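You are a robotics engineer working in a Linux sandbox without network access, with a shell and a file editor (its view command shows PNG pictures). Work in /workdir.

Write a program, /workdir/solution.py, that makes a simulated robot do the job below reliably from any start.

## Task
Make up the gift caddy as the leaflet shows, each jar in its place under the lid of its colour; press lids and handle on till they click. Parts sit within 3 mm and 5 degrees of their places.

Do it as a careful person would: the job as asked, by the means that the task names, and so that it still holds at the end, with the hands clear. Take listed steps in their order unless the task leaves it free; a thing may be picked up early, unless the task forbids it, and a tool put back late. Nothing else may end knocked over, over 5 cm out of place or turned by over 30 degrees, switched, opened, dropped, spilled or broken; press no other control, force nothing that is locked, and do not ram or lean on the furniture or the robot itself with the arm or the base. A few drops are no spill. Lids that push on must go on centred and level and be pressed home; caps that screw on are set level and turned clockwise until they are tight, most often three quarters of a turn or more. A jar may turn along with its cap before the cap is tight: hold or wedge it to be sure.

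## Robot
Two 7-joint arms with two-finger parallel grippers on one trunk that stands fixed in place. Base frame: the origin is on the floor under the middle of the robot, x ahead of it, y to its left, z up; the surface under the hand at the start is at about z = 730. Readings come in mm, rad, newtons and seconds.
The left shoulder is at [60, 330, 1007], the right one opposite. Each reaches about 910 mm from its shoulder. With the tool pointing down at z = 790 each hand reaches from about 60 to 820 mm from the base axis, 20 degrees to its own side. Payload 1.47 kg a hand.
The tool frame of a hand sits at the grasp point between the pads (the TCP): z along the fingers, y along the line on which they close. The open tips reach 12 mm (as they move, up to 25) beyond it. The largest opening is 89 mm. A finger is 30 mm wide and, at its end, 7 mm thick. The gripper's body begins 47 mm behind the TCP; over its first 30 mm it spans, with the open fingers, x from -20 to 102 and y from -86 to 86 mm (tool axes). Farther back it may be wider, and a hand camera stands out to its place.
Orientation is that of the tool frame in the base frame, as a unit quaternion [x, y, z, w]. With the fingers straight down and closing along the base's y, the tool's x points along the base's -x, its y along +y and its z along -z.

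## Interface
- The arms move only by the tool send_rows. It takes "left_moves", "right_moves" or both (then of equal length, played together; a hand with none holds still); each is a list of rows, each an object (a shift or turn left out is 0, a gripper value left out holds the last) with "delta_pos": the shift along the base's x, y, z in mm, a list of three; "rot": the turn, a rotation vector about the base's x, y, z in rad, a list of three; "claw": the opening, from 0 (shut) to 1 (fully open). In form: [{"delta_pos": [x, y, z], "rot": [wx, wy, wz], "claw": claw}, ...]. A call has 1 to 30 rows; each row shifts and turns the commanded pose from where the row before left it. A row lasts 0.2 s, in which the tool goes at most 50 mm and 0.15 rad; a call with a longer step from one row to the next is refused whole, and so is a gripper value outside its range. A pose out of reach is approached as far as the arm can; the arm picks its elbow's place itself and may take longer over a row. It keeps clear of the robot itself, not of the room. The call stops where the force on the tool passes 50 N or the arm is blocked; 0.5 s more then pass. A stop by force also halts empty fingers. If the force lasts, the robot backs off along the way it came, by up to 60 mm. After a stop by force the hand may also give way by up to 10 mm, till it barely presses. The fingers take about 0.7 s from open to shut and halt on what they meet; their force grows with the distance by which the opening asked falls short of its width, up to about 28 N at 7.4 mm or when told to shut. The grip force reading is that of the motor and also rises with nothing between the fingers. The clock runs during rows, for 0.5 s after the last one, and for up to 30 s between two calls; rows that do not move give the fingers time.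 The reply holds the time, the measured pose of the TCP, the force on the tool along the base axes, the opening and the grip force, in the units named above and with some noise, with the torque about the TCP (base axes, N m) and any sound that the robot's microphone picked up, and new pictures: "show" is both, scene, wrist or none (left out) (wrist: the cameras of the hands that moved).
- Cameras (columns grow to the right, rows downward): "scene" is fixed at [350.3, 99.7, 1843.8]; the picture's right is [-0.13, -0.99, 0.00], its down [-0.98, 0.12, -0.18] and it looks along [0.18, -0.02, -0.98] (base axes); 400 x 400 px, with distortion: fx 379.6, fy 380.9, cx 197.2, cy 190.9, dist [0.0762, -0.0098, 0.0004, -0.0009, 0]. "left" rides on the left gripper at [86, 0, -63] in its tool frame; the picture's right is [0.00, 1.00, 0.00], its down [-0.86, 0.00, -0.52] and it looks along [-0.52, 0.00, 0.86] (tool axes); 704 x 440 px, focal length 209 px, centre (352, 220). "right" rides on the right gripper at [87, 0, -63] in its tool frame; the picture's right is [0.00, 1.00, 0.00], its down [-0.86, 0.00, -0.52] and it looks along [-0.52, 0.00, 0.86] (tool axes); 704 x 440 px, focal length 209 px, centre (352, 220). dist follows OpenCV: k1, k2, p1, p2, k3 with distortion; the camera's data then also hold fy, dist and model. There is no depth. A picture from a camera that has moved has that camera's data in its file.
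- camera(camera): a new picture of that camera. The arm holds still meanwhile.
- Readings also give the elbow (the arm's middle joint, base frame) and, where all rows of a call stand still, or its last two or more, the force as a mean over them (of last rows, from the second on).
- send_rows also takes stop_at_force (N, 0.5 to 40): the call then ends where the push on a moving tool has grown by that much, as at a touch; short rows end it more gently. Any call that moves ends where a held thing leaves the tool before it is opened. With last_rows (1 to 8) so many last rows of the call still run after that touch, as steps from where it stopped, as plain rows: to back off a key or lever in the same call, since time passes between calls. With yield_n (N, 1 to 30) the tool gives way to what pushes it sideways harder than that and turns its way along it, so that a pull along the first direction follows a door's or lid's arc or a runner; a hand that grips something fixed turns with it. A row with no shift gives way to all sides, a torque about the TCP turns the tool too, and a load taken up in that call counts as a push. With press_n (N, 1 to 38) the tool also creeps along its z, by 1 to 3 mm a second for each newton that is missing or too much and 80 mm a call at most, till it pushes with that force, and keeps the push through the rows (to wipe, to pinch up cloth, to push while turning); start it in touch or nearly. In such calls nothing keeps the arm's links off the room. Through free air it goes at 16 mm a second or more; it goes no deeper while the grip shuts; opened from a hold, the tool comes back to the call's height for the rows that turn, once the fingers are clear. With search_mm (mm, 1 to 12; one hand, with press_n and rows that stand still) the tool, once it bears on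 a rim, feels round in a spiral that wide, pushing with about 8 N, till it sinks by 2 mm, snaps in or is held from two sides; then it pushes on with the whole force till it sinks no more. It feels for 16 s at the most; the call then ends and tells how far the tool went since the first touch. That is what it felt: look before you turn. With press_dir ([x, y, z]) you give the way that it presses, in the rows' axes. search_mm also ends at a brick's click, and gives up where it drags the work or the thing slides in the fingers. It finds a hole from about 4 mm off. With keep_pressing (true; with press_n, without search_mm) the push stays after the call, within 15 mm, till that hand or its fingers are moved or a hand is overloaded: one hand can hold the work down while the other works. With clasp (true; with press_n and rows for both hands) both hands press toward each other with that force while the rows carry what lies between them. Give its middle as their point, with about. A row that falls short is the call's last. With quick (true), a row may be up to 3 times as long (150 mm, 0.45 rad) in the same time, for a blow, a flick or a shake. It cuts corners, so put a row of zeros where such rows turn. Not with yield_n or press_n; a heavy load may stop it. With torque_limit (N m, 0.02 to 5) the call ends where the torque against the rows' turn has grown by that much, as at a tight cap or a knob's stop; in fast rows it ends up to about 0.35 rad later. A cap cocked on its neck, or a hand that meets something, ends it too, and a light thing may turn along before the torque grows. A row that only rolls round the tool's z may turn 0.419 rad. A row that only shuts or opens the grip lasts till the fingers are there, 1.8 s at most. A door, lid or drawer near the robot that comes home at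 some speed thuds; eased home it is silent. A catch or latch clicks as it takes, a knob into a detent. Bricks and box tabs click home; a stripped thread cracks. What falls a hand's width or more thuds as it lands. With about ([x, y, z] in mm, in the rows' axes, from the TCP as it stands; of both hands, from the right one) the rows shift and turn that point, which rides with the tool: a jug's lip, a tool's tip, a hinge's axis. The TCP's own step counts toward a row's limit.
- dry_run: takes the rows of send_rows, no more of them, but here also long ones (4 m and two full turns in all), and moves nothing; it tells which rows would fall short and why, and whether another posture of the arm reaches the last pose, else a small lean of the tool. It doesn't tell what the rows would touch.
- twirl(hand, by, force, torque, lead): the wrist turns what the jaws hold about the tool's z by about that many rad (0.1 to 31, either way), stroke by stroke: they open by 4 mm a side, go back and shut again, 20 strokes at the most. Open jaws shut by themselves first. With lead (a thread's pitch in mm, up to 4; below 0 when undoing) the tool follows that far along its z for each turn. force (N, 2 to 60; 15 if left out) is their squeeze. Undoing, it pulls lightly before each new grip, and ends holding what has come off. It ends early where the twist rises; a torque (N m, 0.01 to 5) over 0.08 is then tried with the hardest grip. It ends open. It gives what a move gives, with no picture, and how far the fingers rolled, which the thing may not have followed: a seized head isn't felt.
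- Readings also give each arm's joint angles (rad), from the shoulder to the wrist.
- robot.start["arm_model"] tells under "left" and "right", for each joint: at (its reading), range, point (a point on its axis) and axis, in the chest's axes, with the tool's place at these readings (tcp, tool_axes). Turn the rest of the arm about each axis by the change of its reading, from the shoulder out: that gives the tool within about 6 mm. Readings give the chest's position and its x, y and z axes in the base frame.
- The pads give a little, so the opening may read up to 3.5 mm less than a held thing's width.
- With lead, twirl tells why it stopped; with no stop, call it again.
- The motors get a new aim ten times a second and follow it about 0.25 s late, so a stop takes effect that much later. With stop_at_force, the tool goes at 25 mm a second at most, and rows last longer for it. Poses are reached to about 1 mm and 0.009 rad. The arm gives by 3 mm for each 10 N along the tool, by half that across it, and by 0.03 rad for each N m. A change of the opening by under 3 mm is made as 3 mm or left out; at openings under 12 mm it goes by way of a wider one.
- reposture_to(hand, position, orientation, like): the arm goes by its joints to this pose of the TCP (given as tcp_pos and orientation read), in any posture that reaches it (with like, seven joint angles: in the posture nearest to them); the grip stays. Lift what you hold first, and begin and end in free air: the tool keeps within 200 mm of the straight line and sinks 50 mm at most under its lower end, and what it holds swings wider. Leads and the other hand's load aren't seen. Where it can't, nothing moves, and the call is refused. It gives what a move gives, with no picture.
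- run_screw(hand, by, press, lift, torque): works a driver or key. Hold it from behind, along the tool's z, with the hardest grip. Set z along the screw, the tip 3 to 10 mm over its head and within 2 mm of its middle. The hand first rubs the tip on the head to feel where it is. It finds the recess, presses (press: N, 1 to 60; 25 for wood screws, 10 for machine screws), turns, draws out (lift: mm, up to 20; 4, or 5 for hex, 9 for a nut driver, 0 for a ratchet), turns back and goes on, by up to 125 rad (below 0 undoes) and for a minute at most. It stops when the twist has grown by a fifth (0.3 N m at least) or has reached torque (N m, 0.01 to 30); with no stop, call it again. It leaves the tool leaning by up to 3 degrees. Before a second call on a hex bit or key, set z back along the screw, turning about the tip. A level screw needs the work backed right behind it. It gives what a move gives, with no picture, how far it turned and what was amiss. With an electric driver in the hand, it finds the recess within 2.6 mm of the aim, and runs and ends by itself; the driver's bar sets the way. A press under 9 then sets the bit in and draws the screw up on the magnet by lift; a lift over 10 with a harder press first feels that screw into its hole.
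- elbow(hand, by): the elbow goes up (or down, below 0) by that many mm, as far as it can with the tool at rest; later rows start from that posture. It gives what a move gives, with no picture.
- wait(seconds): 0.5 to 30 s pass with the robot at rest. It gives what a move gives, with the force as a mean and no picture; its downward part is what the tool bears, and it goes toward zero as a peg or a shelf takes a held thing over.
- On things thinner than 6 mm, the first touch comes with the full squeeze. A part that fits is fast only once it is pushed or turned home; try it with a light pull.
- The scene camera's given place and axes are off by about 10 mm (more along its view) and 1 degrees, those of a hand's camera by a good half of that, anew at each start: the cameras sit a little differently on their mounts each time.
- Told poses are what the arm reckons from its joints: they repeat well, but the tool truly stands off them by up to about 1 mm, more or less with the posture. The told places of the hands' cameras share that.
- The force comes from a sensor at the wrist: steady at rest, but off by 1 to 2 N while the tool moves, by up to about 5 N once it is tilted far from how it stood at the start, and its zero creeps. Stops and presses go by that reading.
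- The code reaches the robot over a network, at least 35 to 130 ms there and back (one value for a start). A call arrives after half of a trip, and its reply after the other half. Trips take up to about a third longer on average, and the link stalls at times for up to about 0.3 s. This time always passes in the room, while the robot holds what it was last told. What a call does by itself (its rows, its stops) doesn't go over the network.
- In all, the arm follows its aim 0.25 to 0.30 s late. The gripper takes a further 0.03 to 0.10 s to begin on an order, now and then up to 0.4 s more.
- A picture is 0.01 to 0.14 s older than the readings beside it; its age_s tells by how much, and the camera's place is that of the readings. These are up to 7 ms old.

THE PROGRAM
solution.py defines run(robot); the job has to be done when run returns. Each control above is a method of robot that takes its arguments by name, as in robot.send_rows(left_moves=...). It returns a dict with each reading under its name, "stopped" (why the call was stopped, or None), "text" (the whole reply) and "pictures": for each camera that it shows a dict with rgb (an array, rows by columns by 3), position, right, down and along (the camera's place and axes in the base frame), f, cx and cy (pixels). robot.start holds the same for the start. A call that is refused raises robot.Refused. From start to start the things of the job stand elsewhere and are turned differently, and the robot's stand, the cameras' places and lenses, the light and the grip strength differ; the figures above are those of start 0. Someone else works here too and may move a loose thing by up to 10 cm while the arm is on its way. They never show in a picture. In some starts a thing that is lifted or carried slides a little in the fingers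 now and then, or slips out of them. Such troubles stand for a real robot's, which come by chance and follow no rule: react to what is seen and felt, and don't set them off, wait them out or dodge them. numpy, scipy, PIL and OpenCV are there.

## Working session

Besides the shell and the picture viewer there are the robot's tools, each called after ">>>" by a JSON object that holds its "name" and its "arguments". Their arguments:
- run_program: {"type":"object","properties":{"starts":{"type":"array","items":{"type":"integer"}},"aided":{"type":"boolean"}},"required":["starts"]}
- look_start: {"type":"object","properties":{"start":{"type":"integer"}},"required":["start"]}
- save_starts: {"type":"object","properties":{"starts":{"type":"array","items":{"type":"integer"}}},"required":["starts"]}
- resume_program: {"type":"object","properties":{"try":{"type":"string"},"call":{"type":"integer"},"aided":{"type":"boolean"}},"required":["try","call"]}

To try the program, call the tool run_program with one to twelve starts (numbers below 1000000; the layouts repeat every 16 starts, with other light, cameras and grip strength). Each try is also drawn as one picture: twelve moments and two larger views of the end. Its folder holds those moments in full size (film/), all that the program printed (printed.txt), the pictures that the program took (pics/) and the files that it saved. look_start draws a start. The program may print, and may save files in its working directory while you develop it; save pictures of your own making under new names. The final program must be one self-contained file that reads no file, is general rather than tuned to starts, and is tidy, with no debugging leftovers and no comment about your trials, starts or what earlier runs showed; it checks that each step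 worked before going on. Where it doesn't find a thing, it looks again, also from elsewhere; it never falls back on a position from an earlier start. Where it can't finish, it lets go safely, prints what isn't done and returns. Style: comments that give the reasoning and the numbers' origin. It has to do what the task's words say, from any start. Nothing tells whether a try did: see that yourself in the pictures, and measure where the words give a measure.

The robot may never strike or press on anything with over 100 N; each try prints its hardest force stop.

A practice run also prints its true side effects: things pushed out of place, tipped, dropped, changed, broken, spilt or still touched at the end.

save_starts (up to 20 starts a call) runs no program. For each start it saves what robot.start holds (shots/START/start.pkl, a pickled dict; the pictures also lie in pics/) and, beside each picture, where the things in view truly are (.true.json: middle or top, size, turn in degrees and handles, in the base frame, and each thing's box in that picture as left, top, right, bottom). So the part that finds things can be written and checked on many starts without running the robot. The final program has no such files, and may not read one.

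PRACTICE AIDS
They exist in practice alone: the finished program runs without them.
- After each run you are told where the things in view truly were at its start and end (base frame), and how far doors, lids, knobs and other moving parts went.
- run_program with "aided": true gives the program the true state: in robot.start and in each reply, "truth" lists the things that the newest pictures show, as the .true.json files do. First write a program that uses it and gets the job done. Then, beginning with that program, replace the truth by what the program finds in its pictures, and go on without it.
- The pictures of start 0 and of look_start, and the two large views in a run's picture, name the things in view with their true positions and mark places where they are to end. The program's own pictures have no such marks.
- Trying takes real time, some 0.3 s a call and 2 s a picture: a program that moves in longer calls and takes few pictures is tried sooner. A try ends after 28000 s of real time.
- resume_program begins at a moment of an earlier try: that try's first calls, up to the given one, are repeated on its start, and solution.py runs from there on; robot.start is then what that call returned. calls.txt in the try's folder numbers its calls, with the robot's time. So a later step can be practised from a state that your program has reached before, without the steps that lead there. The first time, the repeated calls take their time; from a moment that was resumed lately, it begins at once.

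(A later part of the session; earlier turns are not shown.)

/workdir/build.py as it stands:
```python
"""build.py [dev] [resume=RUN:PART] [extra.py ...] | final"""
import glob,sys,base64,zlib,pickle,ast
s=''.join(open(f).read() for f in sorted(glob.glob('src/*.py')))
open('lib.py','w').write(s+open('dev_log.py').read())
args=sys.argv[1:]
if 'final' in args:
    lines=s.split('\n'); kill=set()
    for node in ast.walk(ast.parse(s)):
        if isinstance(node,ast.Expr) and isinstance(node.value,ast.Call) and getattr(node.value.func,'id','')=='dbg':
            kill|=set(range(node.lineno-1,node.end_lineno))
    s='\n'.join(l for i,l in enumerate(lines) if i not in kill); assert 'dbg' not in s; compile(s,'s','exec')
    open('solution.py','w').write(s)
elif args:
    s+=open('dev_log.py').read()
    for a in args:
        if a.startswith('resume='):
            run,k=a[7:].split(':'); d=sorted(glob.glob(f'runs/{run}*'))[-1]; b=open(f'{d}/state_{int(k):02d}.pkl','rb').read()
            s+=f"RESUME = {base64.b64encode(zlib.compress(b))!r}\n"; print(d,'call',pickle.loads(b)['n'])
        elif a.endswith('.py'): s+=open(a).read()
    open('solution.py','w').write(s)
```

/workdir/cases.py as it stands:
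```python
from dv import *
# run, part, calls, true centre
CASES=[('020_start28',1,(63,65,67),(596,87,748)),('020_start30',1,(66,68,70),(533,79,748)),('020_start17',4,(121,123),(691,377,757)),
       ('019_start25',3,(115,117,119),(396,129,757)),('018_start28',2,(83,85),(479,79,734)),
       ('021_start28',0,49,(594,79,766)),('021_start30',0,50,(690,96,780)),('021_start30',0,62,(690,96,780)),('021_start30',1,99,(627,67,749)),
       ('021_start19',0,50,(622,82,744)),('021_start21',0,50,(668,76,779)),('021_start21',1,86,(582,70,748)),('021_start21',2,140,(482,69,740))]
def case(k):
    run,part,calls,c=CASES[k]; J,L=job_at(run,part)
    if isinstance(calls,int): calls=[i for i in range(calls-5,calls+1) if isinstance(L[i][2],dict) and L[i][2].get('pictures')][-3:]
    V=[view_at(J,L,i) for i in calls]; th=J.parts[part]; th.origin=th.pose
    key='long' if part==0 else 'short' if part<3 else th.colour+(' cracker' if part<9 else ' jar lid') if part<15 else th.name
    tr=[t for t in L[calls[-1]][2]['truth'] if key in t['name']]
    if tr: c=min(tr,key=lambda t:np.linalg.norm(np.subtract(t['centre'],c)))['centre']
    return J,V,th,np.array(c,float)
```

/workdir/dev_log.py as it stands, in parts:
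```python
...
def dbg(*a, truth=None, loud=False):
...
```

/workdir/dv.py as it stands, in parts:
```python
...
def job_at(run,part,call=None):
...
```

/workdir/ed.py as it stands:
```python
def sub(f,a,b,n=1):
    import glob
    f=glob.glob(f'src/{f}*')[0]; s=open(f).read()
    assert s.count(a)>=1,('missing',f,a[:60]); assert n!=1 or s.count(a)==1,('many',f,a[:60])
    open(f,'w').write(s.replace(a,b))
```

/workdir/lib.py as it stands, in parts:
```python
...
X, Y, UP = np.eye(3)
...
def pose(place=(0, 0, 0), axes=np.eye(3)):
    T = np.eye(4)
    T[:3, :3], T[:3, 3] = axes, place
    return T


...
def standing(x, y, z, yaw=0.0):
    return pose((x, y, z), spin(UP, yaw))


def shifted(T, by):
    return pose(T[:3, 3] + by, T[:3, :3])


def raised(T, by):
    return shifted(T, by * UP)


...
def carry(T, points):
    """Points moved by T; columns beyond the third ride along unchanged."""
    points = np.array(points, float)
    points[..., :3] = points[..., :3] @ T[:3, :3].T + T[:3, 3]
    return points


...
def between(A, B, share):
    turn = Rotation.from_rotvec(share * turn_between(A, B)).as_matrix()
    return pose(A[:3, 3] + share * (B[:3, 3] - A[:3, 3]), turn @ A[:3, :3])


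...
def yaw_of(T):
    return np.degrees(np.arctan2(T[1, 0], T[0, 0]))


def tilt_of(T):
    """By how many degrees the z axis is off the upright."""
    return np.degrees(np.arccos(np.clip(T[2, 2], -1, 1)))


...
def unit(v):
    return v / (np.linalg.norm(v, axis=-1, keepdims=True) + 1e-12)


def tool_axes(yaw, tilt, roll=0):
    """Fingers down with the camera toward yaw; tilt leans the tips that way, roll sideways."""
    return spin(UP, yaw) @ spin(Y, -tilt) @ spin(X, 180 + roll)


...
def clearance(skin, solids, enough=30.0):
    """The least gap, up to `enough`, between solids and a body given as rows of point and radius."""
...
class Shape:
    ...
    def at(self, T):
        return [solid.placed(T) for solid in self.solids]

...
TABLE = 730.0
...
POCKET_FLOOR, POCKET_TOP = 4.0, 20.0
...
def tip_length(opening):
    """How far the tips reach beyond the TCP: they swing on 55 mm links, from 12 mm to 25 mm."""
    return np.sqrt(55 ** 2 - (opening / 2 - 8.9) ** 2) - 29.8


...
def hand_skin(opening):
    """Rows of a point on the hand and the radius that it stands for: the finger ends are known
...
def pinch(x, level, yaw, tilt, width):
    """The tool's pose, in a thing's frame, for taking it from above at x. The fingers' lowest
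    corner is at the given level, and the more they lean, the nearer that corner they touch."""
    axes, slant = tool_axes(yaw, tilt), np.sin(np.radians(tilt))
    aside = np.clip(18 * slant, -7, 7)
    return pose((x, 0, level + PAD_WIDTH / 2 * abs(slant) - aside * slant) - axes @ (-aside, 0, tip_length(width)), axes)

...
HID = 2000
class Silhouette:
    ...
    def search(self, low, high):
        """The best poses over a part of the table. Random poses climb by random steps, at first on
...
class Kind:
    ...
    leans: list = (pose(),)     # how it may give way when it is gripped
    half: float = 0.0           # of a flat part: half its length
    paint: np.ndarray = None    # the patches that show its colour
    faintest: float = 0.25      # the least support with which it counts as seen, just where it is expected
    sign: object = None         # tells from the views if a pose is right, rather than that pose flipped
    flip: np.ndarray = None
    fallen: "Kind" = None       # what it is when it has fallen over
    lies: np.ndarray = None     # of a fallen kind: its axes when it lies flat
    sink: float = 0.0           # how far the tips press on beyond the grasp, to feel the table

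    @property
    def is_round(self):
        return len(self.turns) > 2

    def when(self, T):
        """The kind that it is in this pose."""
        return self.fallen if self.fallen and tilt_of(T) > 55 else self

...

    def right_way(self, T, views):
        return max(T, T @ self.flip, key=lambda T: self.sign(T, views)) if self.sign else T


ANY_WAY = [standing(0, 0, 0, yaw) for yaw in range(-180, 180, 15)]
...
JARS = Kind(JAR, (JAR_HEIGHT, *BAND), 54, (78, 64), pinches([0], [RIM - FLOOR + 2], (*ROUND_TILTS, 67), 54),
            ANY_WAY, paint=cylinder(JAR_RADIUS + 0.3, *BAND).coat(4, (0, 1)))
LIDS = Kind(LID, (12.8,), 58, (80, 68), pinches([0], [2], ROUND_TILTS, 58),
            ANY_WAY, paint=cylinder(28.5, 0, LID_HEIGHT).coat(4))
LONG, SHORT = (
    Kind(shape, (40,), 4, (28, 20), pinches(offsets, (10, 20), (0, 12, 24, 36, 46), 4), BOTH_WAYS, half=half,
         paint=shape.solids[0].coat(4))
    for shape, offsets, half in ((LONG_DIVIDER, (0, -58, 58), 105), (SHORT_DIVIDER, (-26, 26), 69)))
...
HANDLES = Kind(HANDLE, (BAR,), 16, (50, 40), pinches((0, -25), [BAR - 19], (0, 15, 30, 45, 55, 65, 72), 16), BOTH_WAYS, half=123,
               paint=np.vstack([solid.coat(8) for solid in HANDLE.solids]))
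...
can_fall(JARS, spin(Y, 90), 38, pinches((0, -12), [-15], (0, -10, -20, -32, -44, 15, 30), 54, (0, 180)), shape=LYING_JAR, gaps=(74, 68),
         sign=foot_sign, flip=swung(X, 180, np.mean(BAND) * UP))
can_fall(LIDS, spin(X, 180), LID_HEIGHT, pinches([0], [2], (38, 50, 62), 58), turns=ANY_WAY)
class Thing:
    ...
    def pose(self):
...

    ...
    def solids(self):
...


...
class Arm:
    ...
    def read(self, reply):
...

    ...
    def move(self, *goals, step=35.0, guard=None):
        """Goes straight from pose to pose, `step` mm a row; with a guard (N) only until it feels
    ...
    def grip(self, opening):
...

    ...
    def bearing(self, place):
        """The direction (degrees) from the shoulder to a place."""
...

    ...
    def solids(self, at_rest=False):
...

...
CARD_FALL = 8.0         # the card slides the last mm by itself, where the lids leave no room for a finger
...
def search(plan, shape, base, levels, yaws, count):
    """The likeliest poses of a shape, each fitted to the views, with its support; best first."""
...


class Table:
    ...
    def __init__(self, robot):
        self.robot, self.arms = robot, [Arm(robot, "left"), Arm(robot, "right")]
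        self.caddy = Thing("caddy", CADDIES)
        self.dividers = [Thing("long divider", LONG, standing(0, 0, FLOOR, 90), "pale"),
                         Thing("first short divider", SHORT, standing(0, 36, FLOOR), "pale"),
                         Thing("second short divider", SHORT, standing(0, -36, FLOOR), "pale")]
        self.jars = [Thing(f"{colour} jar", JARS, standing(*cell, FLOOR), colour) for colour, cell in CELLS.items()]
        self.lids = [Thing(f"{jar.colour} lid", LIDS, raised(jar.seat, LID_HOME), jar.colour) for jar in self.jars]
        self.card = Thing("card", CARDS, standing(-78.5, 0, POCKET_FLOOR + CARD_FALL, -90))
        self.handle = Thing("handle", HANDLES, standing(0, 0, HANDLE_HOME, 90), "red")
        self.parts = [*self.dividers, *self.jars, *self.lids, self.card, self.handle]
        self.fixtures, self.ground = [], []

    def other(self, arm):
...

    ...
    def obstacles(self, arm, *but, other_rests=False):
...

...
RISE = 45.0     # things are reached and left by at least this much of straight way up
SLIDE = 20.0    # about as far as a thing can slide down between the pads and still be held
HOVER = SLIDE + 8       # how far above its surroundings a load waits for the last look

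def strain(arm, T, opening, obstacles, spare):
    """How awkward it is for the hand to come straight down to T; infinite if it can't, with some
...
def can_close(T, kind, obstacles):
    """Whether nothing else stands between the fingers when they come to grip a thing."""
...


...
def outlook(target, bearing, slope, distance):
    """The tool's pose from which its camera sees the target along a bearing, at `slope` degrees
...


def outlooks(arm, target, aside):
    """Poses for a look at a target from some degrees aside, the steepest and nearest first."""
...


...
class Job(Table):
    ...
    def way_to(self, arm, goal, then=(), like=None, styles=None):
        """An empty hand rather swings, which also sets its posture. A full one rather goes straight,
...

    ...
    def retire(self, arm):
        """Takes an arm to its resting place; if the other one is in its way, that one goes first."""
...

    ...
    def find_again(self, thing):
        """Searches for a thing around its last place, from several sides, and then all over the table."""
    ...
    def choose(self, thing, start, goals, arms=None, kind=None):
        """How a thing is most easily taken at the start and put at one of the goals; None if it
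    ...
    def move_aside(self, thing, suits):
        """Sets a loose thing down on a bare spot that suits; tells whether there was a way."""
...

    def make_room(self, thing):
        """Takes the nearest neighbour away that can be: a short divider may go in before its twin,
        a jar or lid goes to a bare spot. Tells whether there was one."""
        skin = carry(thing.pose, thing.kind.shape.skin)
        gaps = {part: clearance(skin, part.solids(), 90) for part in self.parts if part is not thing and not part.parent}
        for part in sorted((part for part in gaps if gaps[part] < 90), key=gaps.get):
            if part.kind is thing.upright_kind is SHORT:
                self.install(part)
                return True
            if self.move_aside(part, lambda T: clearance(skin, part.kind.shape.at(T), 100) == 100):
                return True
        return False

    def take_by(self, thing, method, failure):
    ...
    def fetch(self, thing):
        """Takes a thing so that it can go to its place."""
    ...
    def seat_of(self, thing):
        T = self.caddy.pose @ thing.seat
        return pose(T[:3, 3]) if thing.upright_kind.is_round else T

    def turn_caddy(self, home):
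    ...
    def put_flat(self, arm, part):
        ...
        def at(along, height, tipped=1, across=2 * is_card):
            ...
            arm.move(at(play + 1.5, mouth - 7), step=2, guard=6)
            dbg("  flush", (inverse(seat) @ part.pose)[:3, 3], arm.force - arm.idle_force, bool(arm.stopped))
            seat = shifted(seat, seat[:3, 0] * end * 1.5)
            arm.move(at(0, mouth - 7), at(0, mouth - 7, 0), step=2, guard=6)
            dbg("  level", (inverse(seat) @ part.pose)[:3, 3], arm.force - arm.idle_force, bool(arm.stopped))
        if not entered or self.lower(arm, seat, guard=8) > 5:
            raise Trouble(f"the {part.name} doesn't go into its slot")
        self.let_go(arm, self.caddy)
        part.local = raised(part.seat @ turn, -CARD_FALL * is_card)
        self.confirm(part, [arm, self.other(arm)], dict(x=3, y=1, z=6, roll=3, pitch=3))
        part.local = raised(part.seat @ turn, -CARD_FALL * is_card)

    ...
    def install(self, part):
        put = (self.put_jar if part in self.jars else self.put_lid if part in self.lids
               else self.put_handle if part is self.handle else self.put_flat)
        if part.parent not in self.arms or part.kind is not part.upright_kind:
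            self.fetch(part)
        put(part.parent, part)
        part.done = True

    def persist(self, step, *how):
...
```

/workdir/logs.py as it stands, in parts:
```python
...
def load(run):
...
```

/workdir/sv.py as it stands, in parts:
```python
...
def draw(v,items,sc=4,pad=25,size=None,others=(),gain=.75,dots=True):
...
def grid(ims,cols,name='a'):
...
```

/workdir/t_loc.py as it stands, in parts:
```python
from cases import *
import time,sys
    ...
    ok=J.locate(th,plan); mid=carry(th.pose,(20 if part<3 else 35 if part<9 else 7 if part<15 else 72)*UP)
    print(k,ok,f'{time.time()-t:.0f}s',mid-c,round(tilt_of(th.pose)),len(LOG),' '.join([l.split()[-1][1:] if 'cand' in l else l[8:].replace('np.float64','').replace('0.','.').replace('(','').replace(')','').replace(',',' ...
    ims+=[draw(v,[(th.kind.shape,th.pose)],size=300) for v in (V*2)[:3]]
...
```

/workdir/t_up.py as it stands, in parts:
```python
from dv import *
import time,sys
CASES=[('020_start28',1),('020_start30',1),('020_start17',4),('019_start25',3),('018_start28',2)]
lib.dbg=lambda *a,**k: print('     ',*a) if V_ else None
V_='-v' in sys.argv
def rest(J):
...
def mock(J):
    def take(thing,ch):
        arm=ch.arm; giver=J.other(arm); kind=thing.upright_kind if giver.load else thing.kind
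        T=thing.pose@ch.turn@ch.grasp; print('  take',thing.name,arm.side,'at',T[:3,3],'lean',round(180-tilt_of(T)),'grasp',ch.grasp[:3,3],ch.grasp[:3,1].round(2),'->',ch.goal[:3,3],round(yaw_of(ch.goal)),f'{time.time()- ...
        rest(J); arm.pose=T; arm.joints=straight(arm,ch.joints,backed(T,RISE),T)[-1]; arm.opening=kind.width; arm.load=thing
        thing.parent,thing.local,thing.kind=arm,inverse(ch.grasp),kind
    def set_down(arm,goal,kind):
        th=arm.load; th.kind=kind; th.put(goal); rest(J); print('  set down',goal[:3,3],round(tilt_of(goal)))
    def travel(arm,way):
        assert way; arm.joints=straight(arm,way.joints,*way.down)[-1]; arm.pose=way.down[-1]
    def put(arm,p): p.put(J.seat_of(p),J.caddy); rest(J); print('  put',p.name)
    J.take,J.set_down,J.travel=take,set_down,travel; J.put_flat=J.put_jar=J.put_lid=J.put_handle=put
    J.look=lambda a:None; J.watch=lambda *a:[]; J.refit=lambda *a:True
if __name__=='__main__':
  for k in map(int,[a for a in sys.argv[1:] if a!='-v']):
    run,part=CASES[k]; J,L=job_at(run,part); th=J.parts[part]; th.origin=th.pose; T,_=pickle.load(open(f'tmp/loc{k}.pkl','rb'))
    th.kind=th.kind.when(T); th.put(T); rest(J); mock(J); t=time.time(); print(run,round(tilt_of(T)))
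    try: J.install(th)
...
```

```bash
cd /workdir && cat > tmp/e5.py <<'E'
from ed import sub
sub('62','HID = 2000\n\n\n','')
sub('62','pro * (far < depths + HID) - contra','pro - contra')
sub('62','''    pixels of that colour in the views, and the fewest others. What known solids hide doesn't count,
    nor does the colour where it may be that of another thing (each given by its points)."""''','''    pixels of that colour in the views, and the fewest others that no known solid accounts for. The
    colour doesn't count where it may be that of another thing (each given by its points)."""''')
sub('80','''def outlooks(arm, target, aside):
    """Poses for a look at a target from some degrees aside, the steepest and nearest first."""
    return [outlook(target, arm.bearing(target) + aside * share, slope, distance)
            for share in (1, 0.5) for slope in (15, 28, 40) for distance in (290, 350)]''','''def outlooks(arm, target, aside):
    """Poses for a look at a target, the best first: steeply from the front, or flatly from some
    degrees aside, which shows heights."""
    return [outlook(target, arm.bearing(target) + aside * share, slope, distance)
            for share in (1, 0.5) for slope in ((35, 25, 15) if aside else (15, 28, 40)) for distance in (290, 350)]''')
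E
PYTHONPATH=. python tmp/e5.py; python build.py
python - <<'E'
s=open('/workdir/t_up.py').read()
s=s.replace("from dv import *","from cases import *").replace("CASES=[('020_start28',1),('020_start30',1),('020_start17',4),('019_start25',3),('018_start28',2)]\n","")
s=s.replace("run,part=CASES[k]; J,L=job_at(run,part); th=J.parts[part]; th.origin=th.pose; T,_=pickle","run=CASES[k][0]; J,_,th,_=case(k); T=pickle").replace("print(run,round(tilt_of(T)))","print(k,run,th.name,round(tilt_of(T)))")
open('/workdir/t_up.py','w').write(s)
E
(python t_up.py 0 1 2 3 4 5 6 > tmp/o1 2>&1 & python t_up.py 7 8 9 10 11 12 > tmp/o2 2>&1; wait); cat tmp/o1 tmp/o2 | cut -c1-200
```

```text
0 020_start28 first short divider 89
  take first short divider left at [591.  106.7 770.4] lean 1 grasp [20.  23.3 20. ] [ 0.  0. -1.] -> [480.  90. 900.] 150 4s
  take first short divider right at [510.2  72.6 938.9] lean 36 grasp [-34.9   0.   38.9] [-0. -1.  0.] -> [740.6 121.3 736. ] -6 4s
  put first short divider
  4s
1 020_start30 first short divider 88
  take second short divider left at [509.6 106.6 778.8] lean 0 grasp [-26.    0.   44.8] [ 0. -1.  0.] -> [727.8  88.1 736. ] -15 2s
  put second short divider
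  take green lid left at [425.4  43.9 753.4] lean 0 grasp [ 0.   0.  23.4] [ 0. -1.  0.] -> [ 520. -120.  730.] -45 34s
  set down [ 520. -120.  730.] 0
  FAIL no hand can set the first short divider upright
  35s
2 020_start17 yellow jar 87
  take yellow jar left at [695.7 385.2 761. ] lean 3 grasp [-7.1 -0.  26. ] [-0.  1.  0.] -> [700.  335.  756.7] -90 4s
  set down [700.  335.  756.7] 90
  take yellow jar left at [700.  295.2 767.6] lean 20 grasp [-10.9   0.   39.8] [-0. -1.  0.] -> [400. -60. 730.] -45 5s
  set down [400. -60. 730.] 0
  take yellow jar left at [396.5 -56.5 798.7] lean 30 grasp [-5.   0.  68.7] [-0. -1.  0.] -> [769.7  94.2 736. ] -60 7s
  put yellow jar
  7s
3 019_start25 red jar 92
  take red jar left at [392.7 133.5 770.1] lean 34 grasp [-11.7   0.   31.8] [-0. -1.  0.] -> [430.  30. 730.] -45 2s
  set down [430.  30. 730.] 0
  take red jar left at [428.9  30.6 797.3] lean 15 grasp [-1.2  0.  67.3] [-0. -1.  0.] -> [781.1 249.2 736. ] -15 4s
  put red jar
  4s
4 018_start28 second short divider 94
  take second short divider right at [476.9  98.6 758.9] lean 4 grasp [-20.   24.6  20. ] [ 0.  0. -1.] -> [540.  40. 900.] -150 2s
  take second short divider left at [516.2  26.3 937.3] lean 12 grasp [-27.5   0.   37.3] [-0. -1.  0.] -> [732.5  51.9 736. ] -5 2s
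  put second short divider
  2s
5 021_start28 long divider 1
  take long divider left at [594.1  82.8 784.2] lean 24 grasp [-3.7  0.  38.7] [-0. -1.  0.] -> [736.6  84.4 736. ] -96 2s
  put long divider
  2s
6 021_start30 long divider 14
  take long divider left at [687.9  98.  796.6] lean 0 grasp [ 0.   0.  34.8] [ 0. -1.  0.] -> [735.4 120.7 736. ] -105 2s
  put long divider
  2s
7 021_start30 long divider 14
  take long divider left at [689.1  97.2 792.8] lean 0 grasp [ 0.   0.  34.8] [ 0. -1.  0.] -> [735.4 120.7 736. ] -105 2s
  put long divider
  2s
8 021_start30 first short divider 49
  take second short divider left at [508.7 106.4 778.8] lean 0 grasp [-26.    0.   44.8] [ 0. -1.  0.] -> [726.4  85.9 736. ] -15 1s
  put second short divider
  FAIL no hand can take the first short divider to its place
  1s
9 021_start19 long divider 57
  take green jar left at [579.  251.9 794.1] lean 0 grasp [ 0.   0.  64.1] [ 0. -1.  0.] -> [580. 330. 730.] 0 9s
  set down [580. 330. 730.] 0
  take blue lid right at [ 614.3 -120.4  753.4] lean 0 grasp [ 0.   0.  23.4] [ 0. -1.  0.] -> [ 670. -150.  730.] 15 27s
  set down [ 670. -150.  730.] 0
  FAIL no hand can set the long divider upright
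  27s
10 021_start21 long divider 7
  take long divider left at [668.8  73.6 807.6] lean 5 grasp [-1.5  0.  47.3] [-0. -1.  0.] -> [719.9  76.  736. ] -89 1s
  put long divider
  1s
11 021_start21 first short divider 90
  take first short divider left at [580.2  89.4 772.1] lean 0 grasp [20.  24.6 20. ] [ 0.  0. -1.] -> [480.  90. 900.] 150 2s
  take first short divider right at [505.7  75.2 938.7] lean 24 grasp [-29.7   0.   38.7] [-0. -1.  0.] -> [713.  115.1 736. ] 0 2s
  put first short divider
  2s
12 021_start21 second short divider 110
  take second short divider right at [479.4  89.  758.9] lean 6 grasp [-20.   19.1  15.2] [ 0.  -0.2 -1. ] -> [540.  40. 900.] -180 2s
  take second short divider left at [514.   40.  934.8] lean 0 grasp [-26.    0.   34.8] [ 0. -1.  0.] -> [710.1  44.2 736. ] 1 3s
  put second short divider
  3s
```

```bash
cd /workdir && cat sv.py && cat > t_tmp.py <<'E'
from cases import *
import sys
ims=[]
for k in map(int,sys.argv[1:]):
    J,V,th,c=case(k); T=pickle.load(open(f'tmp/loc{k}.pkl','rb'))
    print(k,T[:3,3],T[:3,:3].round(2).tolist(),'rack',J.fixtures[0].T[:3,3],yaw_of(J.fixtures[0].T).round(),'caddy',J.caddy.pose[:3,3],yaw_of(J.caddy.pose).round())
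    ims+=[draw(v,[(th.kind.shape,T)],size=330) for v in (V*2)[:3]]
grid(ims,3,'a')
E
python t_tmp.py 1 8 9
```

```text
import logs,pickle,glob,numpy as np
from lib import *
RUNS={s:(f'010_start{s}' if s<3 else f'011_start{s}') for s in range(15)}
def tool_of(r,h): return pose(r[h+'_tcp_pos'],Rotation.from_quat(r[h+'_orientation']).as_matrix())
def cam_of(p): return pose(p['position'],Rotation.from_matrix(np.array([p['right'],p['down'],p['along']]).T).as_matrix())
def survey(s):
    L=logs.load(RUNS[s]); out={'left':[],'right':[]}; T={}
    for n,kw,r in L:
        for t in r.get('truth') or []: T[t['name']+(str(int(t['centre'][0])) if 'short' in t['name'] else '')]=t
        if n=='camera':
            h=kw['camera']
            if h!='scene': out[h].append((r['pictures'][h],tool_of(last,h)))
        else: last=r
    return out,T,L[0][2]
def views(s,per_view=False):
    C=pickle.load(open('cal.pkl','rb')); o,T,st=survey(s); V={}
    for h in o:
        mount,pts,cams=C[s,h]
        V[h]=[View(p,c if per_view else t@mount,[b.placed(t) for b in fingers(88.8)+HAND_BODY[:1]]) for (p,t),c in zip(o[h],cams)]
    return V,T
def strength(view,edges,T,solids):
    p,w=view.outline(edges,T); ok=view.shows(p,solids)
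    if not ok.any(): return np.zeros(0)
    p,w=p[ok],w[ok]; px=view.project(p); a=unit(view.project(p+w)-px); n=a[:,::-1]*(1,-1)
    c1,c2=lookup(view.smooth,px+.5*n),lookup(view.smooth,px-.5*n); g=np.linalg.norm(c1-c2,axis=1)/(np.linalg.norm(c1+c2,axis=1)/2+60)
    return g/(g+.05)
def true_pose(t):
    n=t['name']; c=np.array(t['centre']); yaw=t['yaw']
    if 'caddy' in n:
        T=standing(c[0],c[1],730,yaw+90); return shifted(T,4*T[:3,0])
    return standing(c[0],c[1],t['foot_top_z'][0],yaw)
def snap(run,name,k=0,opening=60):
    C=pickle.load(open('cal.pkl','rb')); p=pickle.load(open(sorted(glob.glob(f'runs/{run}*/snap*_{name}.pkl'))[k],'rb'))
    t=pose(p['tcp'],Rotation.from_quat(p['quat']).as_matrix()); v=View(p,t@C[0,p['hand']][0],[b.placed(t) for b in fingers(opening)+HAND_BODY[:1]]); v.tool=t
    return v
def draw(v,items,sc=4,pad=25,size=None,others=(),gain=.75,dots=True):
    P=np.vstack([v.project(v.outline(sh.edges,T)[0]) for sh,T in items]); lo=np.clip(P.min(0)-pad,0,None).astype(int); hi=np.minimum(P.max(0)+pad,(704,440)).astype(int)
    if (hi-lo).min()<5: return np.zeros((size or 100,size or 100,3),np.uint8)
    if size: sc=size/(hi-lo).max()
    im=cv2.resize((255*(v.rgb[lo[1]:hi[1],lo[0]:hi[0]]/255.)**gain).astype(np.uint8),None,fx=sc,fy=sc,interpolation=cv2.INTER_CUBIC)
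    for sh,T in items if dots else []:
        p=v.outline(sh.edges,T)[0]; ok=v.shows(p,sh.at(T)+list(others))
        for q in (v.project(p[ok])-lo+.5)*sc-.5: cv2.circle(im,tuple((q*16).astype(int)),14,(0,255,255),-1,cv2.LINE_AA,4)
    if size: im=cv2.copyMakeBorder(im[:size,:size],0,max(0,size-im.shape[0]),0,max(0,size-im.shape[1]),0)
    return im
def grid(ims,cols,name='a'):
    ims=list(ims)
    while len(ims)%cols: ims.append(ims[0]*0)
    cv2.imwrite(f'v/{name}.png',np.vstack([np.hstack(ims[i:i+cols]) for i in range(0,len(ims),cols)])[...,::-1])
1 [551.6  79.3 747.5] [[0.0, -0.03, -1.0], [1.0, 0.0, 0.0], [0.0, -1.0, 0.03]] rack [549.9  80.4 732. ] -90.0 caddy [737.3 122.8 730. ] -15.0
8 [611.   69.3 733.7] [[0.18, -0.64, 0.74], [0.98, 0.13, -0.13], [-0.02, 0.75, 0.66]] rack [548.9  80.1 732. ] -90.0 caddy [735.9 120.6 730. ] -15.0
9 [605.6  81.3 734.4] [[-0.01, 0.55, 0.84], [-1.0, -0.01, -0.01], [-0.0, -0.84, 0.55]] rack [550.3  79.9 732. ] -90.0 caddy [717.7  95.8 730. ] -1.0
```

View /workdir/v/a.png

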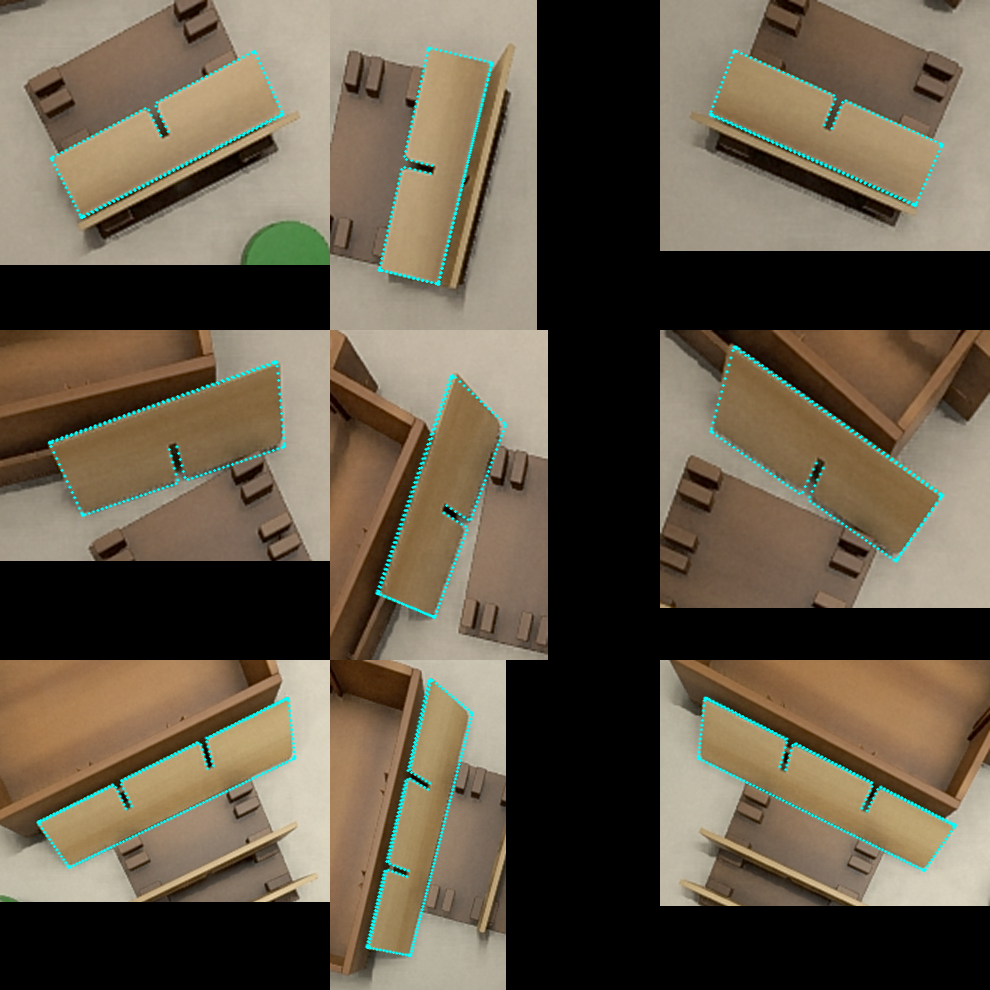

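```bash
cd /workdir && cat > t_tmp.py <<'E'
from t_up import *
for k in (1,):
    J,V,th,c=case(k); T=pickle.load(open(f'tmp/loc{k}.pkl','rb')); th.kind=th.kind.when(T); th.put(T); rest(J); mock(J)
    J.parts[2].put(J.seat_of(J.parts[2]),J.caddy)
    goals = [standing(x, y, TABLE + 170) @ turn for x, y in ((480, 0), (480, 90), (540, 40)) for turn in ANY_WAY[::2]]
    print([bool(J.choose(th, goals[0], [J.seat_of(th)], [J.other(arm)], th.upright_kind)) for arm in J.arms])
    kind=th.kind
    for arm in J.arms:
        ob=J.obstacles(arm,th,other_rests=True)
        print(arm.side,[(i,round(clearance(carry(T@g,hand_skin(53)),ob),1),round(strain(arm,T@g,53,ob,3),1),can_close(T@g,kind,ob)) for i,g in enumerate(kind.grasps) if i<16])
E
python t_tmp.py | sed 's/np.float64//g'
```

```text
[False, True]
left [(0, (-21.0), inf, False), (1, (-21.0), inf, False), (2, (-20.0), inf, False), (3, (-20.0), inf, False), (4, (-21.1), inf, False), (5, (-21.1), inf, False), (6, (-20.0), inf, False), (7, (-20.0), inf, False), (8, (-21.2), inf, False), (9, (-21.2), inf, False), (10, (-19.9), inf, False), (11, (-19.9), inf, False), (12, (-21.2), inf, False), (13, (-21.2), inf, False), (14, (-19.9), inf, False), (15, (-19.9), inf, False)]
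right [(0, (-21.0), inf, False), (1, (-21.0), inf, False), (2, (-20.0), inf, False), (3, (-20.0), inf, False), (4, (-21.1), inf, False), (5, (-21.1), inf, False), (6, (-20.0), inf, False), (7, (-20.0), inf, False), (8, (-21.2), inf, False), (9, (-21.2), inf, False), (10, (-19.9), inf, False), (11, (-19.9), inf, False), (12, (-21.2), inf, False), (13, (-21.2), inf, False), (14, (-19.9), inf, False), (15, (-19.9), inf, False)]
```

```bash
cd /workdir && python - <<'E'
import pickle,numpy as np
np.set_printoptions(precision=2,suppress=True)
for k in (2,3,0,4,11,12,9): print(k,pickle.load(open(f'tmp/loc{k}.pkl','rb'))[2,:3])
E
```

```text
2 [-1.   -0.03  0.05]
3 [-1.   -0.02 -0.03]
0 [-0.01  1.    0.02]
4 [-0.01  1.   -0.07]
11 [-0.    1.    0.01]
12 [ 0.01  0.94 -0.35]
9 [-0.   -0.84  0.55]
```

```bash
cd /workdir && python - <<'E'
import glob,re,collections,numpy as np
D=collections.defaultdict(list)
for f in sorted(glob.glob('runs/02*/dbg.txt')+glob.glob('runs/019*/dbg.txt')+glob.glob('runs/018*/dbg.txt')):
    L=open(f).read().split('\n'); ph='pre'; cur=None
    for l in L:
        if ' cost ' in l: ph='pre'; cur=l.split(':')[0].split()[-1]
        if 'gripped' in l: ph='held'
        if 'lowered' in l: ph='after'
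        m=re.search(r'fit (.*?): ([\d.]+)',l)
        if m: D[m[1].split()[-1],ph].append(float(m[2]))
        m=re.search(r'in hand (\d) ([\d.]+) ([\d.]+)',l)
        if m: D[cur,'hand'+m[1]].append(max(float(m[2]),float(m[3])))
for k in sorted(D,key=str): v=np.sort(D[k]); print(k,len(v),v[:6],np.median(v).round(2))
E
```

```text
('caddy', 'after') 225 [0.   0.35 0.35 0.38 0.44 0.46] 0.75
('caddy', 'held') 309 [0.06 0.18 0.25 0.34 0.35 0.37] 0.8
('caddy', 'pre') 7 [0.39 0.4  0.69 0.7  0.74 0.79] 0.7
('card', 'after') 16 [0.39 0.39 0.49 0.49 0.5  0.52] 0.59
('card', 'hand2') 9 [0.44 0.49 0.59 0.62 0.71 0.72] 0.71
('card', 'held') 9 [0.43 0.5  0.59 0.63 0.66 0.69] 0.66
('card', 'pre') 15 [0.68 0.73 0.73 0.75 0.75 0.77] 0.8
('divider', 'after') 73 [0.28 0.28 0.3  0.33 0.38 0.41] 0.69
('divider', 'hand2') 36 [0.28 0.62 0.62 0.65 0.67 0.67] 0.79
('divider', 'held') 35 [0.23 0.56 0.59 0.62 0.63 0.64] 0.74
('divider', 'pre') 83 [0.31 0.61 0.7  0.72 0.72 0.73] 0.86
('handle', 'after') 8 [0.13 0.14 0.14 0.14 0.16 0.18] 0.15
('handle', 'hand2') 5 [0.54 0.69 0.74 0.74 0.75] 0.74
('handle', 'held') 23 [0.13 0.15 0.16 0.28 0.53 0.57] 0.68
('handle', 'pre') 13 [0.56 0.71 0.72 0.73 0.76 0.77] 0.8
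('jar', 'after') 54 [0.   0.   0.31 0.44 0.5  0.52] 0.61
('jar', 'hand1') 49 [0.42 0.47 0.47 0.49 0.49 0.5 ] 0.55
('jar', 'hand2') 1 [0.59] 0.59
('jar', 'held') 104 [0.36 0.36 0.38 0.42 0.44 0.45] 0.65
('jar', 'pre') 113 [0.02 0.07 0.38 0.39 0.39 0.41] 0.57
('lid', 'after') 80 [0.   0.   0.14 0.17 0.23 0.34] 0.58
('lid', 'hand1') 49 [0.69 0.7  0.72 0.75 0.75 0.76] 0.84
('lid', 'hand2') 3 [0.7  0.73 0.88] 0.73
('lid', 'held') 5 [0.71 0.72 0.77 0.77 0.85] 0.77
('lid', 'pre') 112 [0.05 0.06 0.43 0.49 0.49 0.51] 0.78
```

```bash
cd /workdir && grep -E 'fit (caddy|.*divider|handle): 0\.[0-4]' runs/018*/dbg.txt runs/019*/dbg.txt runs/02*/dbg.txt | sed 's/runs.//; s/.dbg.txt//; s/  */ /g' | cut -c1-140
```

```text
018_start17: 43 97 fit long divider: 0.23 [ 1.1 6.3 -14. ] [ 2.6 -0.4 0. ] ERR [ 10.2 2.5 0.3]
018_start17: 43 97 fit caddy: 0.06 [-0.4 5.6 0. ] [ 0. 0. -2.3] ERR [-56. 4.6 0. ]
018_start18:305 642 fit caddy: 0.44 [ 0.5 -0. 0. ] [ 0. 0. 0.3] ERR [ 0.8 0.7 -0. ]
018_start22: 43 97 fit caddy: 0.45 [ 3. -1.3 0. ] [ 0. 0. -0.] ERR [ 1.7 0.5 0. ]
018_start22: 52 114 fit caddy: 0.35 [-0.6 -3.4 0. ] [ 0. 0. -0.1] ERR [ 1.1 -0.8 0. ]
018_start22: 66 140 fit caddy: 0.41 [-1. -2.9 0. ] [ 0. 0. 0.5] ERR [ 0.7 -0.4 0. ]
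018_start23: 63 138 fit caddy: 0.44 [ 0.6 0.1 0. ] [ 0. 0. -0.1] ERR [ 0.5 -0.6 -0. ]
018_start23: 72 155 fit caddy: 0.48 [-2.4 -1.1 0. ] [ 0. 0. 0.] ERR [ 1. -0.7 -0. ]
018_start23: 72 155 fit first short divider: 0.41 [ 1.2 -0.1 -1.9] [ 0. 0.3 0. ] ERR [ 1.9 -0.4 -1.9]
018_start23: 83 179 fit caddy: 0.35 [ 0. 0.5 0. ] [ 0. 0. 0.2] ERR [ 1.1 -0.2 -0. ]
018_start23: 92 197 fit caddy: 0.35 [-0.6 -0.6 0. ] [ 0. 0. -0.1] ERR [ 0.5 -0.7 -0. ]
018_start26: 73 176 fit caddy: 0.44 [ 0.1 -0.1 0. ] [ 0. 0. -0.2] ERR [ 0.1 -0.4 0. ]
018_start27:345 666 fit handle: 0.28 [ -4.2 -27.7 -5.9] [-7.6 1.2 -0.1]
018_start27:345 666 fit handle: 0.13 [ 0.2 -0.1 -0.3] [ 0.1 0.1 -0. ]
018_start27:345 666 fit caddy: 0.18 [-0.2 -1.6 0. ] [ 0. 0. -0.2] ERR [-14.5 -43.6 -0. ]
018_start27:357 690 fit handle: 0.16 [ -5.7 -27.4 -4.7] [-7.8 1.6 0. ]
018_start27:357 690 fit handle: 0.15 [ 0.3 -0.1 -0. ] [ 0.1 0.1 0.1]
018_start27:377 716 fit handle: 0.16 [ -5.5 -26.5 -1.5] [-8. 1.7 0. ]
018_start27:377 716 fit handle: 0.13 [ 0.2 -0.1 -0.2] [ 0.1 0.1 -0. ]
018_start27:397 742 fit handle: 0.18 [ -5.5 -26.1 -4.5] [-7.8 1.7 -0. ]
018_start27:397 742 fit handle: 0.14 [ 0.2 0.1 -0.1] [-0.1 0.1 0.1]
018_start27:417 765 fit handle: 0.30 [ -6. -27.1 0.3] [-7.6 1.7 -0. ]
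018_start27:417 765 fit handle: 0.14 [ 0. -0.6 -0.4] [ 0.1 0.1 -0.1]
018_start27:437 789 fit handle: 0.25 [ -5.7 -26.6 -2.9] [-7.2 1.5 0. ]
018_start27:437 789 fit handle: 0.14 [-0.2 -0.1 -0. ] [ 0. -0.1 0.1]
018_start28:105 214 fit second short divider: 0.33 [ 6.2 -0.6 14.3] [-0.8 -8.1 0. ] ERR [ 2.9 0.4 5.1]
018_start28:115 233 fit second short divider: 0.28 [ 4. -0.4 14.1] [-0.7 -7.8 0. ] ERR [ 0.6 0.6 5.2]
018_start28:125 251 fit second short divider: 0.30 [ 4.2 -0.4 13.8] [-0.8 -7.9 -0. ] ERR [ 0.7 -0.1 4.6]
018_start28:135 269 fit second short divider: 0.28 [ 3.5 -0.3 14.2] [-0.7 -7.7 0. ] ERR [ 0.9 0. 4.6]
018_start30: 52 112 fit caddy: 0.48 [-1. -2. 0.] [ 0. 0. 0.] ERR [-1. -1. 0.]
019_start17: 44 101 fit caddy: 0.44 [ 0.3 -0.1 0. ] [ 0. 0. -0.4] ERR [ 0.3 0.5 0. ]
019_start17: 53 118 fit caddy: 0.38 [ 0.6 3. 0. ] [ 0. 0. 0.1] ERR [-0.1 0.4 0. ]
019_start17:319 595 fit caddy: 0.34 [ 4.3 2.4 0. ] [ 0. 0. 0.2] ERR [ 3.3 4.2 -0. ]
019_start17:351 674 fit caddy: 0.47 [ 0.3 -0. 0. ] [ 0. 0. -0.] ERR [ 1.5 -0.2 0. ]
019_start17:358 688 fit caddy: 0.48 [-1.7 0.1 0. ] [ 0. 0. 1.] ERR [-0.2 -0.2 -0. ]
019_start17:367 710 fit caddy: 0.46 [-0. 0.9 0. ] [ 0. 0. -0.5] ERR [-0.3 0.7 -0. ]
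019_start19:305 617 fit caddy: 0.48 [-0.6 -0.9 0. ] [ 0. 0. 0.4] ERR [ 0.1 -1. -0. ]
019_start19:311 626 fit caddy: 0.44 [ 3.1 -2.4 0. ] [ 0. 0. -0.] ERR [ 3. -3.4 -0. ]
019_start19:319 643 fit caddy: 0.25 [ 8.8 3.4 0. ] [ 0. 0. 0.4] ERR [11.4 0. -0. ]
019_start27: 37 91 fit caddy: 0.40 [ 3.6 2.4 0. ] [ 0. 0. -2.] ERR [-9.7 68.9 0. ]
019_start27: 45 102 fit caddy: 0.39 [ 0.3 -2.4 0. ] [ 0. 0. 0.2] ERR [-9.4 66.5 0. ]
019_start27:319 631 fit caddy: 0.37 [ 5.1 1.6 0. ] [ 0. 0. -0.1] ERR [ 8.5 2. -0. ]
019_start28:285 577 fit caddy: 0.00 [ 0. 0. 0.] [ 0. 0. 0.] ERR [-3.8 -0.5 -5.5]
019_start30: 53 115 fit caddy: 0.47 [ 0.6 1.9 0. ] [ 0. 0. 0.1] ERR [-0.8 0. 0. ]
020_start17: 53 120 fit caddy: 0.48 [ 0.9 2.2 0. ] [ 0. 0. -0.1] ERR [ 0.4 0.6 0. ]
020_start19: 75 185 fit first short divider: 0.43 [ 1.6 -0. 0.9] [-0. -0. 0.] ERR [ 1.6 -0.2 0.9]
021_start30: 54 149 fit long divider: 0.31 [-5.9 -4.6 0. ] [-0. -0. -1.9] ERR [ 9.5 -7.8 -17. ]
021_start30: 82 231 fit long divider: 0.38 [ 0.8 -0. -0.2] [ 0.3 1.3 0. ] ERR [ 2.1 6.4 -20.2]
```

```bash
cd /workdir && cat > tmp/e5.py <<'E'
from ed import sub
sub('65','''    sink: float = 0.0 ''','''    rolls: tuple = (0, 180)     # of a fallen kind: the turns about its own z (degrees) that leave it the same
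    sink: float = 0.0 ''')
sub('65','''    def right_way(self, T, views):
        return max(T, T @ self.flip, key=lambda T: self.sign(T, views)) if self.sign else T
''','''    def face_up(self, T):
        """Of the poses in which a fallen thing is the same, the one that its grasps are meant for."""
        if self.lies is None:
            return T
        return max((T @ standing(0, 0, 0, roll) for roll in self.rolls), key=lambda T: T[2, :3] @ self.lies[2])

    def right_way(self, T, views):
        if not self.sign:
            return self.face_up(T)
        return max(self.face_up(T), self.face_up(T @ self.flip), key=lambda T: self.sign(T, views))
''')
sub('65','''         sign=foot_sign, flip''','''         rolls=range(360), sign=foot_sign, flip''')
sub('75','''standing(-78.5, 0, POCKET_FLOOR + CARD_FALL, -90)''','''standing(-78.5, 0, POCKET_FLOOR, -90)''')
sub('90','''        T = self.caddy.pose @ thing.seat
        return pose(T[:3, 3]) if thing.upright_kind.is_round else T
''','''        """The pose in which the hand lets a thing go at its place."""
        T = raised(self.caddy.pose @ thing.seat, CARD_FALL * (thing is self.card))
        return pose(T[:3, 3]) if thing.upright_kind.is_round else T

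    def is_seated(self, part):
        """Whether a flat part stands in its slot, or a jar anywhere in its cell."""
        kind, seat = part.upright_kind, self.caddy.pose @ part.seat
        corners = list(itertools.product((-kind.half, kind.half), [0], (0, 40)))
        miss = min(np.linalg.norm(carry(part.pose - seat @ turn, corners), axis=1).max() for turn in kind.turns)
        return miss < (12 if kind is JARS else 5) and kind not in (LIDS, HANDLES)
''')
sub('90','''        part.local = raised(part.seat @ turn, -CARD_FALL * is_card)
''','''        part.local = part.seat @ turn
''',2)
sub('90','''        if part.parent not in self.arms or part.kind is not part.upright_kind:
            self.fetch(part)
        put(part.parent, part)
        part.done = True
''','''        if not part.parent and self.is_seated(part):
            # It was out of sight for a while, or has fallen into its place.
            part.put(pose((*part.pose[:2, 3], TABLE + part.seat[2, 3]), part.pose[:3, :3]), self.caddy)
        else:
            if part.parent not in self.arms or part.kind is not part.upright_kind:
                self.fetch(part)
            put(part.parent, part)
        part.done = True
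''')
sub('90','''    def make_room(self, thing):
        """Takes the nearest neighbour away that can be: a short divider may go in before its twin,
        a jar or lid goes to a bare spot. Tells whether there was one."""
        skin = carry(thing.pose, thing.kind.shape.skin)
        gaps = {part: clearance(skin, part.solids(), 90) for part in self.parts if part is not thing and not part.parent}
        for part in sorted((part for part in gaps if gaps[part] < 90), key=gaps.get):
            if part.kind is thing.upright_kind is SHORT:
                self.install(part)
                return True
            if self.move_aside(part, lambda T: clearance(skin, part.kind.shape.at(T), 100) == 100):
                return True
        return False
''','''    def shove(self, divider):
        """Pushes a divider that is wedged somewhere along its length, so that one end comes to stand
        out far enough for a pinch. Tells whether there was a way."""
        middle, along = carry(divider.pose, 20 * UP), unit(divider.pose[:3, 0] * (1, 1, 0))
        skin = carry(divider.pose, divider.kind.shape.skin)
        loose = [solid for part in self.jars + self.lids + [self.card] for solid in part.solids()] + self.ground[:1]
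        # Away from the caddy's middle it comes clear of the caddy soonest.
        for way in sorted((along, -along), key=lambda way: way @ (self.caddy.pose[:3, 3] - middle)):
            if clearance(carry(pose(SHOVE * way), skin), loose) < min(5, clearance(skin, loose)):
                continue
            start = middle - (divider.kind.half + 22) * way + tip_length(0) * UP
            for rise, aside, turn, arm in itertools.product((-3, 2, 6), (0, -6, 6, -12, 12), (90, -90, 0, 180), self.arms):
                T = pose(start + rise * UP + aside * np.cross(UP, way), tool_axes(yaw_of(divider.pose) + turn, 0))
                end, obstacles = shifted(T, (SHOVE + 12) * way), self.obstacles(arm, divider, other_rests=True)
                if all(strain(arm, between(T, end, share), 0, obstacles, 3) < np.inf for share in np.linspace(0, 1, 6)):
                    dbg("  shove", arm.side, T[:3, 3], way, rise, aside, turn)
                    self.retire(self.other(arm))
                    arm.grip(0)
                    self.travel(arm, self.way_to(arm, raised(T, RISE), [T, end]))
                    if arm.move(T, step=5, guard=4):
                        arm.move(end, step=5, guard=8)
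                    arm.move(shifted(arm.pose, -5 * way), raised(arm.pose, RISE), step=15)
                    divider.put(shifted(divider.pose, max(0, (arm.pose - T)[:3, 3] @ way - 12) * way))
                    self.find_again(divider)
                    return True
        return False

    def make_room(self, thing):
        """Does what it can to give the fingers room at a thing, and tells whether it could. A short
        divider may go in before its twin; the nearest jar or lid can go to a bare spot."""
        skin = carry(thing.pose, thing.kind.shape.skin)
        gaps = {part: clearance(skin, part.solids(), 90) for part in self.parts if part is not thing and not part.parent}
        near = sorted((part for part in gaps if gaps[part] < 90), key=gaps.get)
        for part in near:
            if part.kind is thing.upright_kind is SHORT and gaps[part] < 40:
                self.install(part)
                return True
        return thing in self.dividers and self.shove(thing) or any(
            self.move_aside(part, lambda T: clearance(skin, part.kind.shape.at(T), 100) == 100) for part in near)
''')
sub('80','''HOVER = SLIDE + 8 ''','''SHOVE = 75.0    # a wedged divider is pushed this far
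HOVER = SLIDE + 8 ''')
E
PYTHONPATH=. python tmp/e5.py; python build.py
python - <<'E'
s=open('/workdir/t_up.py').read()
s=s.replace("    J.look=lambda","""    def find_again(th): rest(J); print('  found',th.pose[:3,3])
    J.find_again=find_again; J.retire=lambda a:None
    for a in J.arms:
        a.grip=lambda o,a=a: setattr(a,'opening',o)
        a.move=lambda *g,a=a,**k: setattr(a,'pose',g[-1]) or True
    J.look=lambda""").replace("th.kind=th.kind.when(T); th.put(T);","th.kind=th.kind.when(T); th.put(th.kind.face_up(T));")
open('/workdir/t_up.py','w').write(s)
E
(python t_up.py 1 8 -v > tmp/o1 2>&1 & python t_up.py 9 2 -v > tmp/o2 2>&1; wait); cat tmp/o1 tmp/o2 | grep -v cost | cut -c1-200
```

```text
1 020_start30 first short divider 88
  take second short divider left at [509.6 106.6 778.8] lean 0 grasp [-26.    0.   44.8] [ 0. -1.  0.] -> [727.8  88.1 736. ] -15 8s
  put second short divider
  take first short divider right at [532.5  99.4 772.8] lean 2 grasp [-20.   24.6  20. ] [ 0.  0. -1.] -> [540.  40. 900.] -150 10s
  take first short divider left at [516.2  26.3 937.3] lean 12 grasp [-27.5   0.   37.3] [-0. -1.  0.] -> [746.7 157.5 736. ] -15 10s
  put first short divider
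  10s
8 021_start30 first short divider 49
        shove left [642.2 156.3 768.3] [-0.2 -1.   0. ] -3 0 0
  found [597.5  -4.5 733.7]
        shove left [595.9 -96.5 768.3] [ 0.2  1.  -0. ] -3 0 90
  found [611.   69.3 733.7]
        shove left [642.2 156.3 768.3] [-0.2 -1.   0. ] -3 0 0
  found [597.5  -4.5 733.7]
        shove left [595.9 -96.5 768.3] [ 0.2  1.  -0. ] -3 0 90
  found [611.   69.3 733.7]
  FAIL no hand can take the first short divider to its place
  1s
9 021_start19 long divider 57
  take green jar left at [579.  251.9 794.1] lean 0 grasp [ 0.   0.  64.1] [ 0. -1.  0.] -> [580. 330. 730.] 0 10s
  set down [580. 330. 730.] 0
        shove left [621.  -45.9 766.9] [0. 1. 0.] -3 0 90
  found [606.4 156.3 734.4]
  take long divider left at [622.7 244.1 760.5] lean 5 grasp [88.  13.4 27.1] [ 0.   0.5 -0.9] -> [480.  90. 900.] 150 11s
  take long divider right at [533.4  59.2 938.7] lean 24 grasp [-61.7   0.   38.7] [-0. -1.  0.] -> [717.7  95.8 736. ] 89 11s
  put long divider
  11s
2 020_start17 yellow jar 87
  take yellow jar left at [695.5 385.4 761. ] lean 3 grasp [-7.1 -0.  26. ] [-0.  1.  0.] -> [700.  335.  756.7] -90 4s
  set down [700.  335.  756.7] 90
  take yellow jar left at [700.  295.2 767.6] lean 20 grasp [-10.9   0.   39.8] [-0. -1.  0.] -> [400. -60. 730.] -45 5s
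  set down [400. -60. 730.] 0
  take yellow jar left at [396.5 -56.5 798.7] lean 30 grasp [-5.   0.  68.7] [-0. -1.  0.] -> [769.7  94.2 736. ] -60 7s
  put yellow jar
  7s
```

```bash
cd /workdir && cat > tmp/e5.py <<'E'
from ed import sub
sub('65','tilt_of(T) > 55','tilt_of(T) > 42')
sub('90','''        # Away from the caddy's middle it comes clear of the caddy soonest.
        for way in sorted((along, -along), key=lambda way: way @ (self.caddy.pose[:3, 3] - middle)):
            if clearance(carry(pose(SHOVE * way), skin), loose) < min(5, clearance(skin, loose)):
                continue
''','''        # It has to come clear of the caddy, so it isn't pushed far toward the caddy's middle.
        inward = self.caddy.pose[:3, 3] - middle
        for way in sorted((along, -along), key=lambda way: way @ inward):
            if way @ inward > 35 or clearance(carry(pose(SHOVE * way), skin), loose) < min(5, clearance(skin, loose)):
                continue
''')
E
PYTHONPATH=. python tmp/e5.py; python build.py; python t_up.py 8 -v | cut -c1-200; python build.py dev
```

```text
8 021_start30 first short divider 49
      first short divider: left cost 10.9 tilt 0 x -26 yaw 0 -> -15 [0.7 0.1 0.  1.8 0.  1.2 0.7]
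        shove left [642.2 156.3 768.3] [-0.2 -1.   0. ] -3 0 0
  found [597.5  -4.5 733.7]
      first short divider: right cost 24.4 tilt 13 x -20 yaw 80 -> 60 [ 0.6  0.6 -0.   1.8 -0.2  0.6 -0.7]
  take first short divider right at [605.4 -25.8 761.9] lean 13 grasp [-20.   13.4  27.1] [ 0.  -0.5  0.9] -> [480.  90. 900.] 60 5s
        shove left [525.5 168.8 941.5] [-0.5 -0.9 -0. ] -3 0 -90
  found [442.5  25.  900. ]
      first short divider: left cost 12.7 tilt 0 x -26 yaw -120 -> -15 [ 0.6  0.   0.   2.  -0.   1.1 -1.5]
  take first short divider left at [455.5  47.6 934.8] lean 0 grasp [-26.    0.   34.8] [ 0. -1.  0.] -> [745.3 155.3 736. ] -15 6s
  put first short divider
  6s
```

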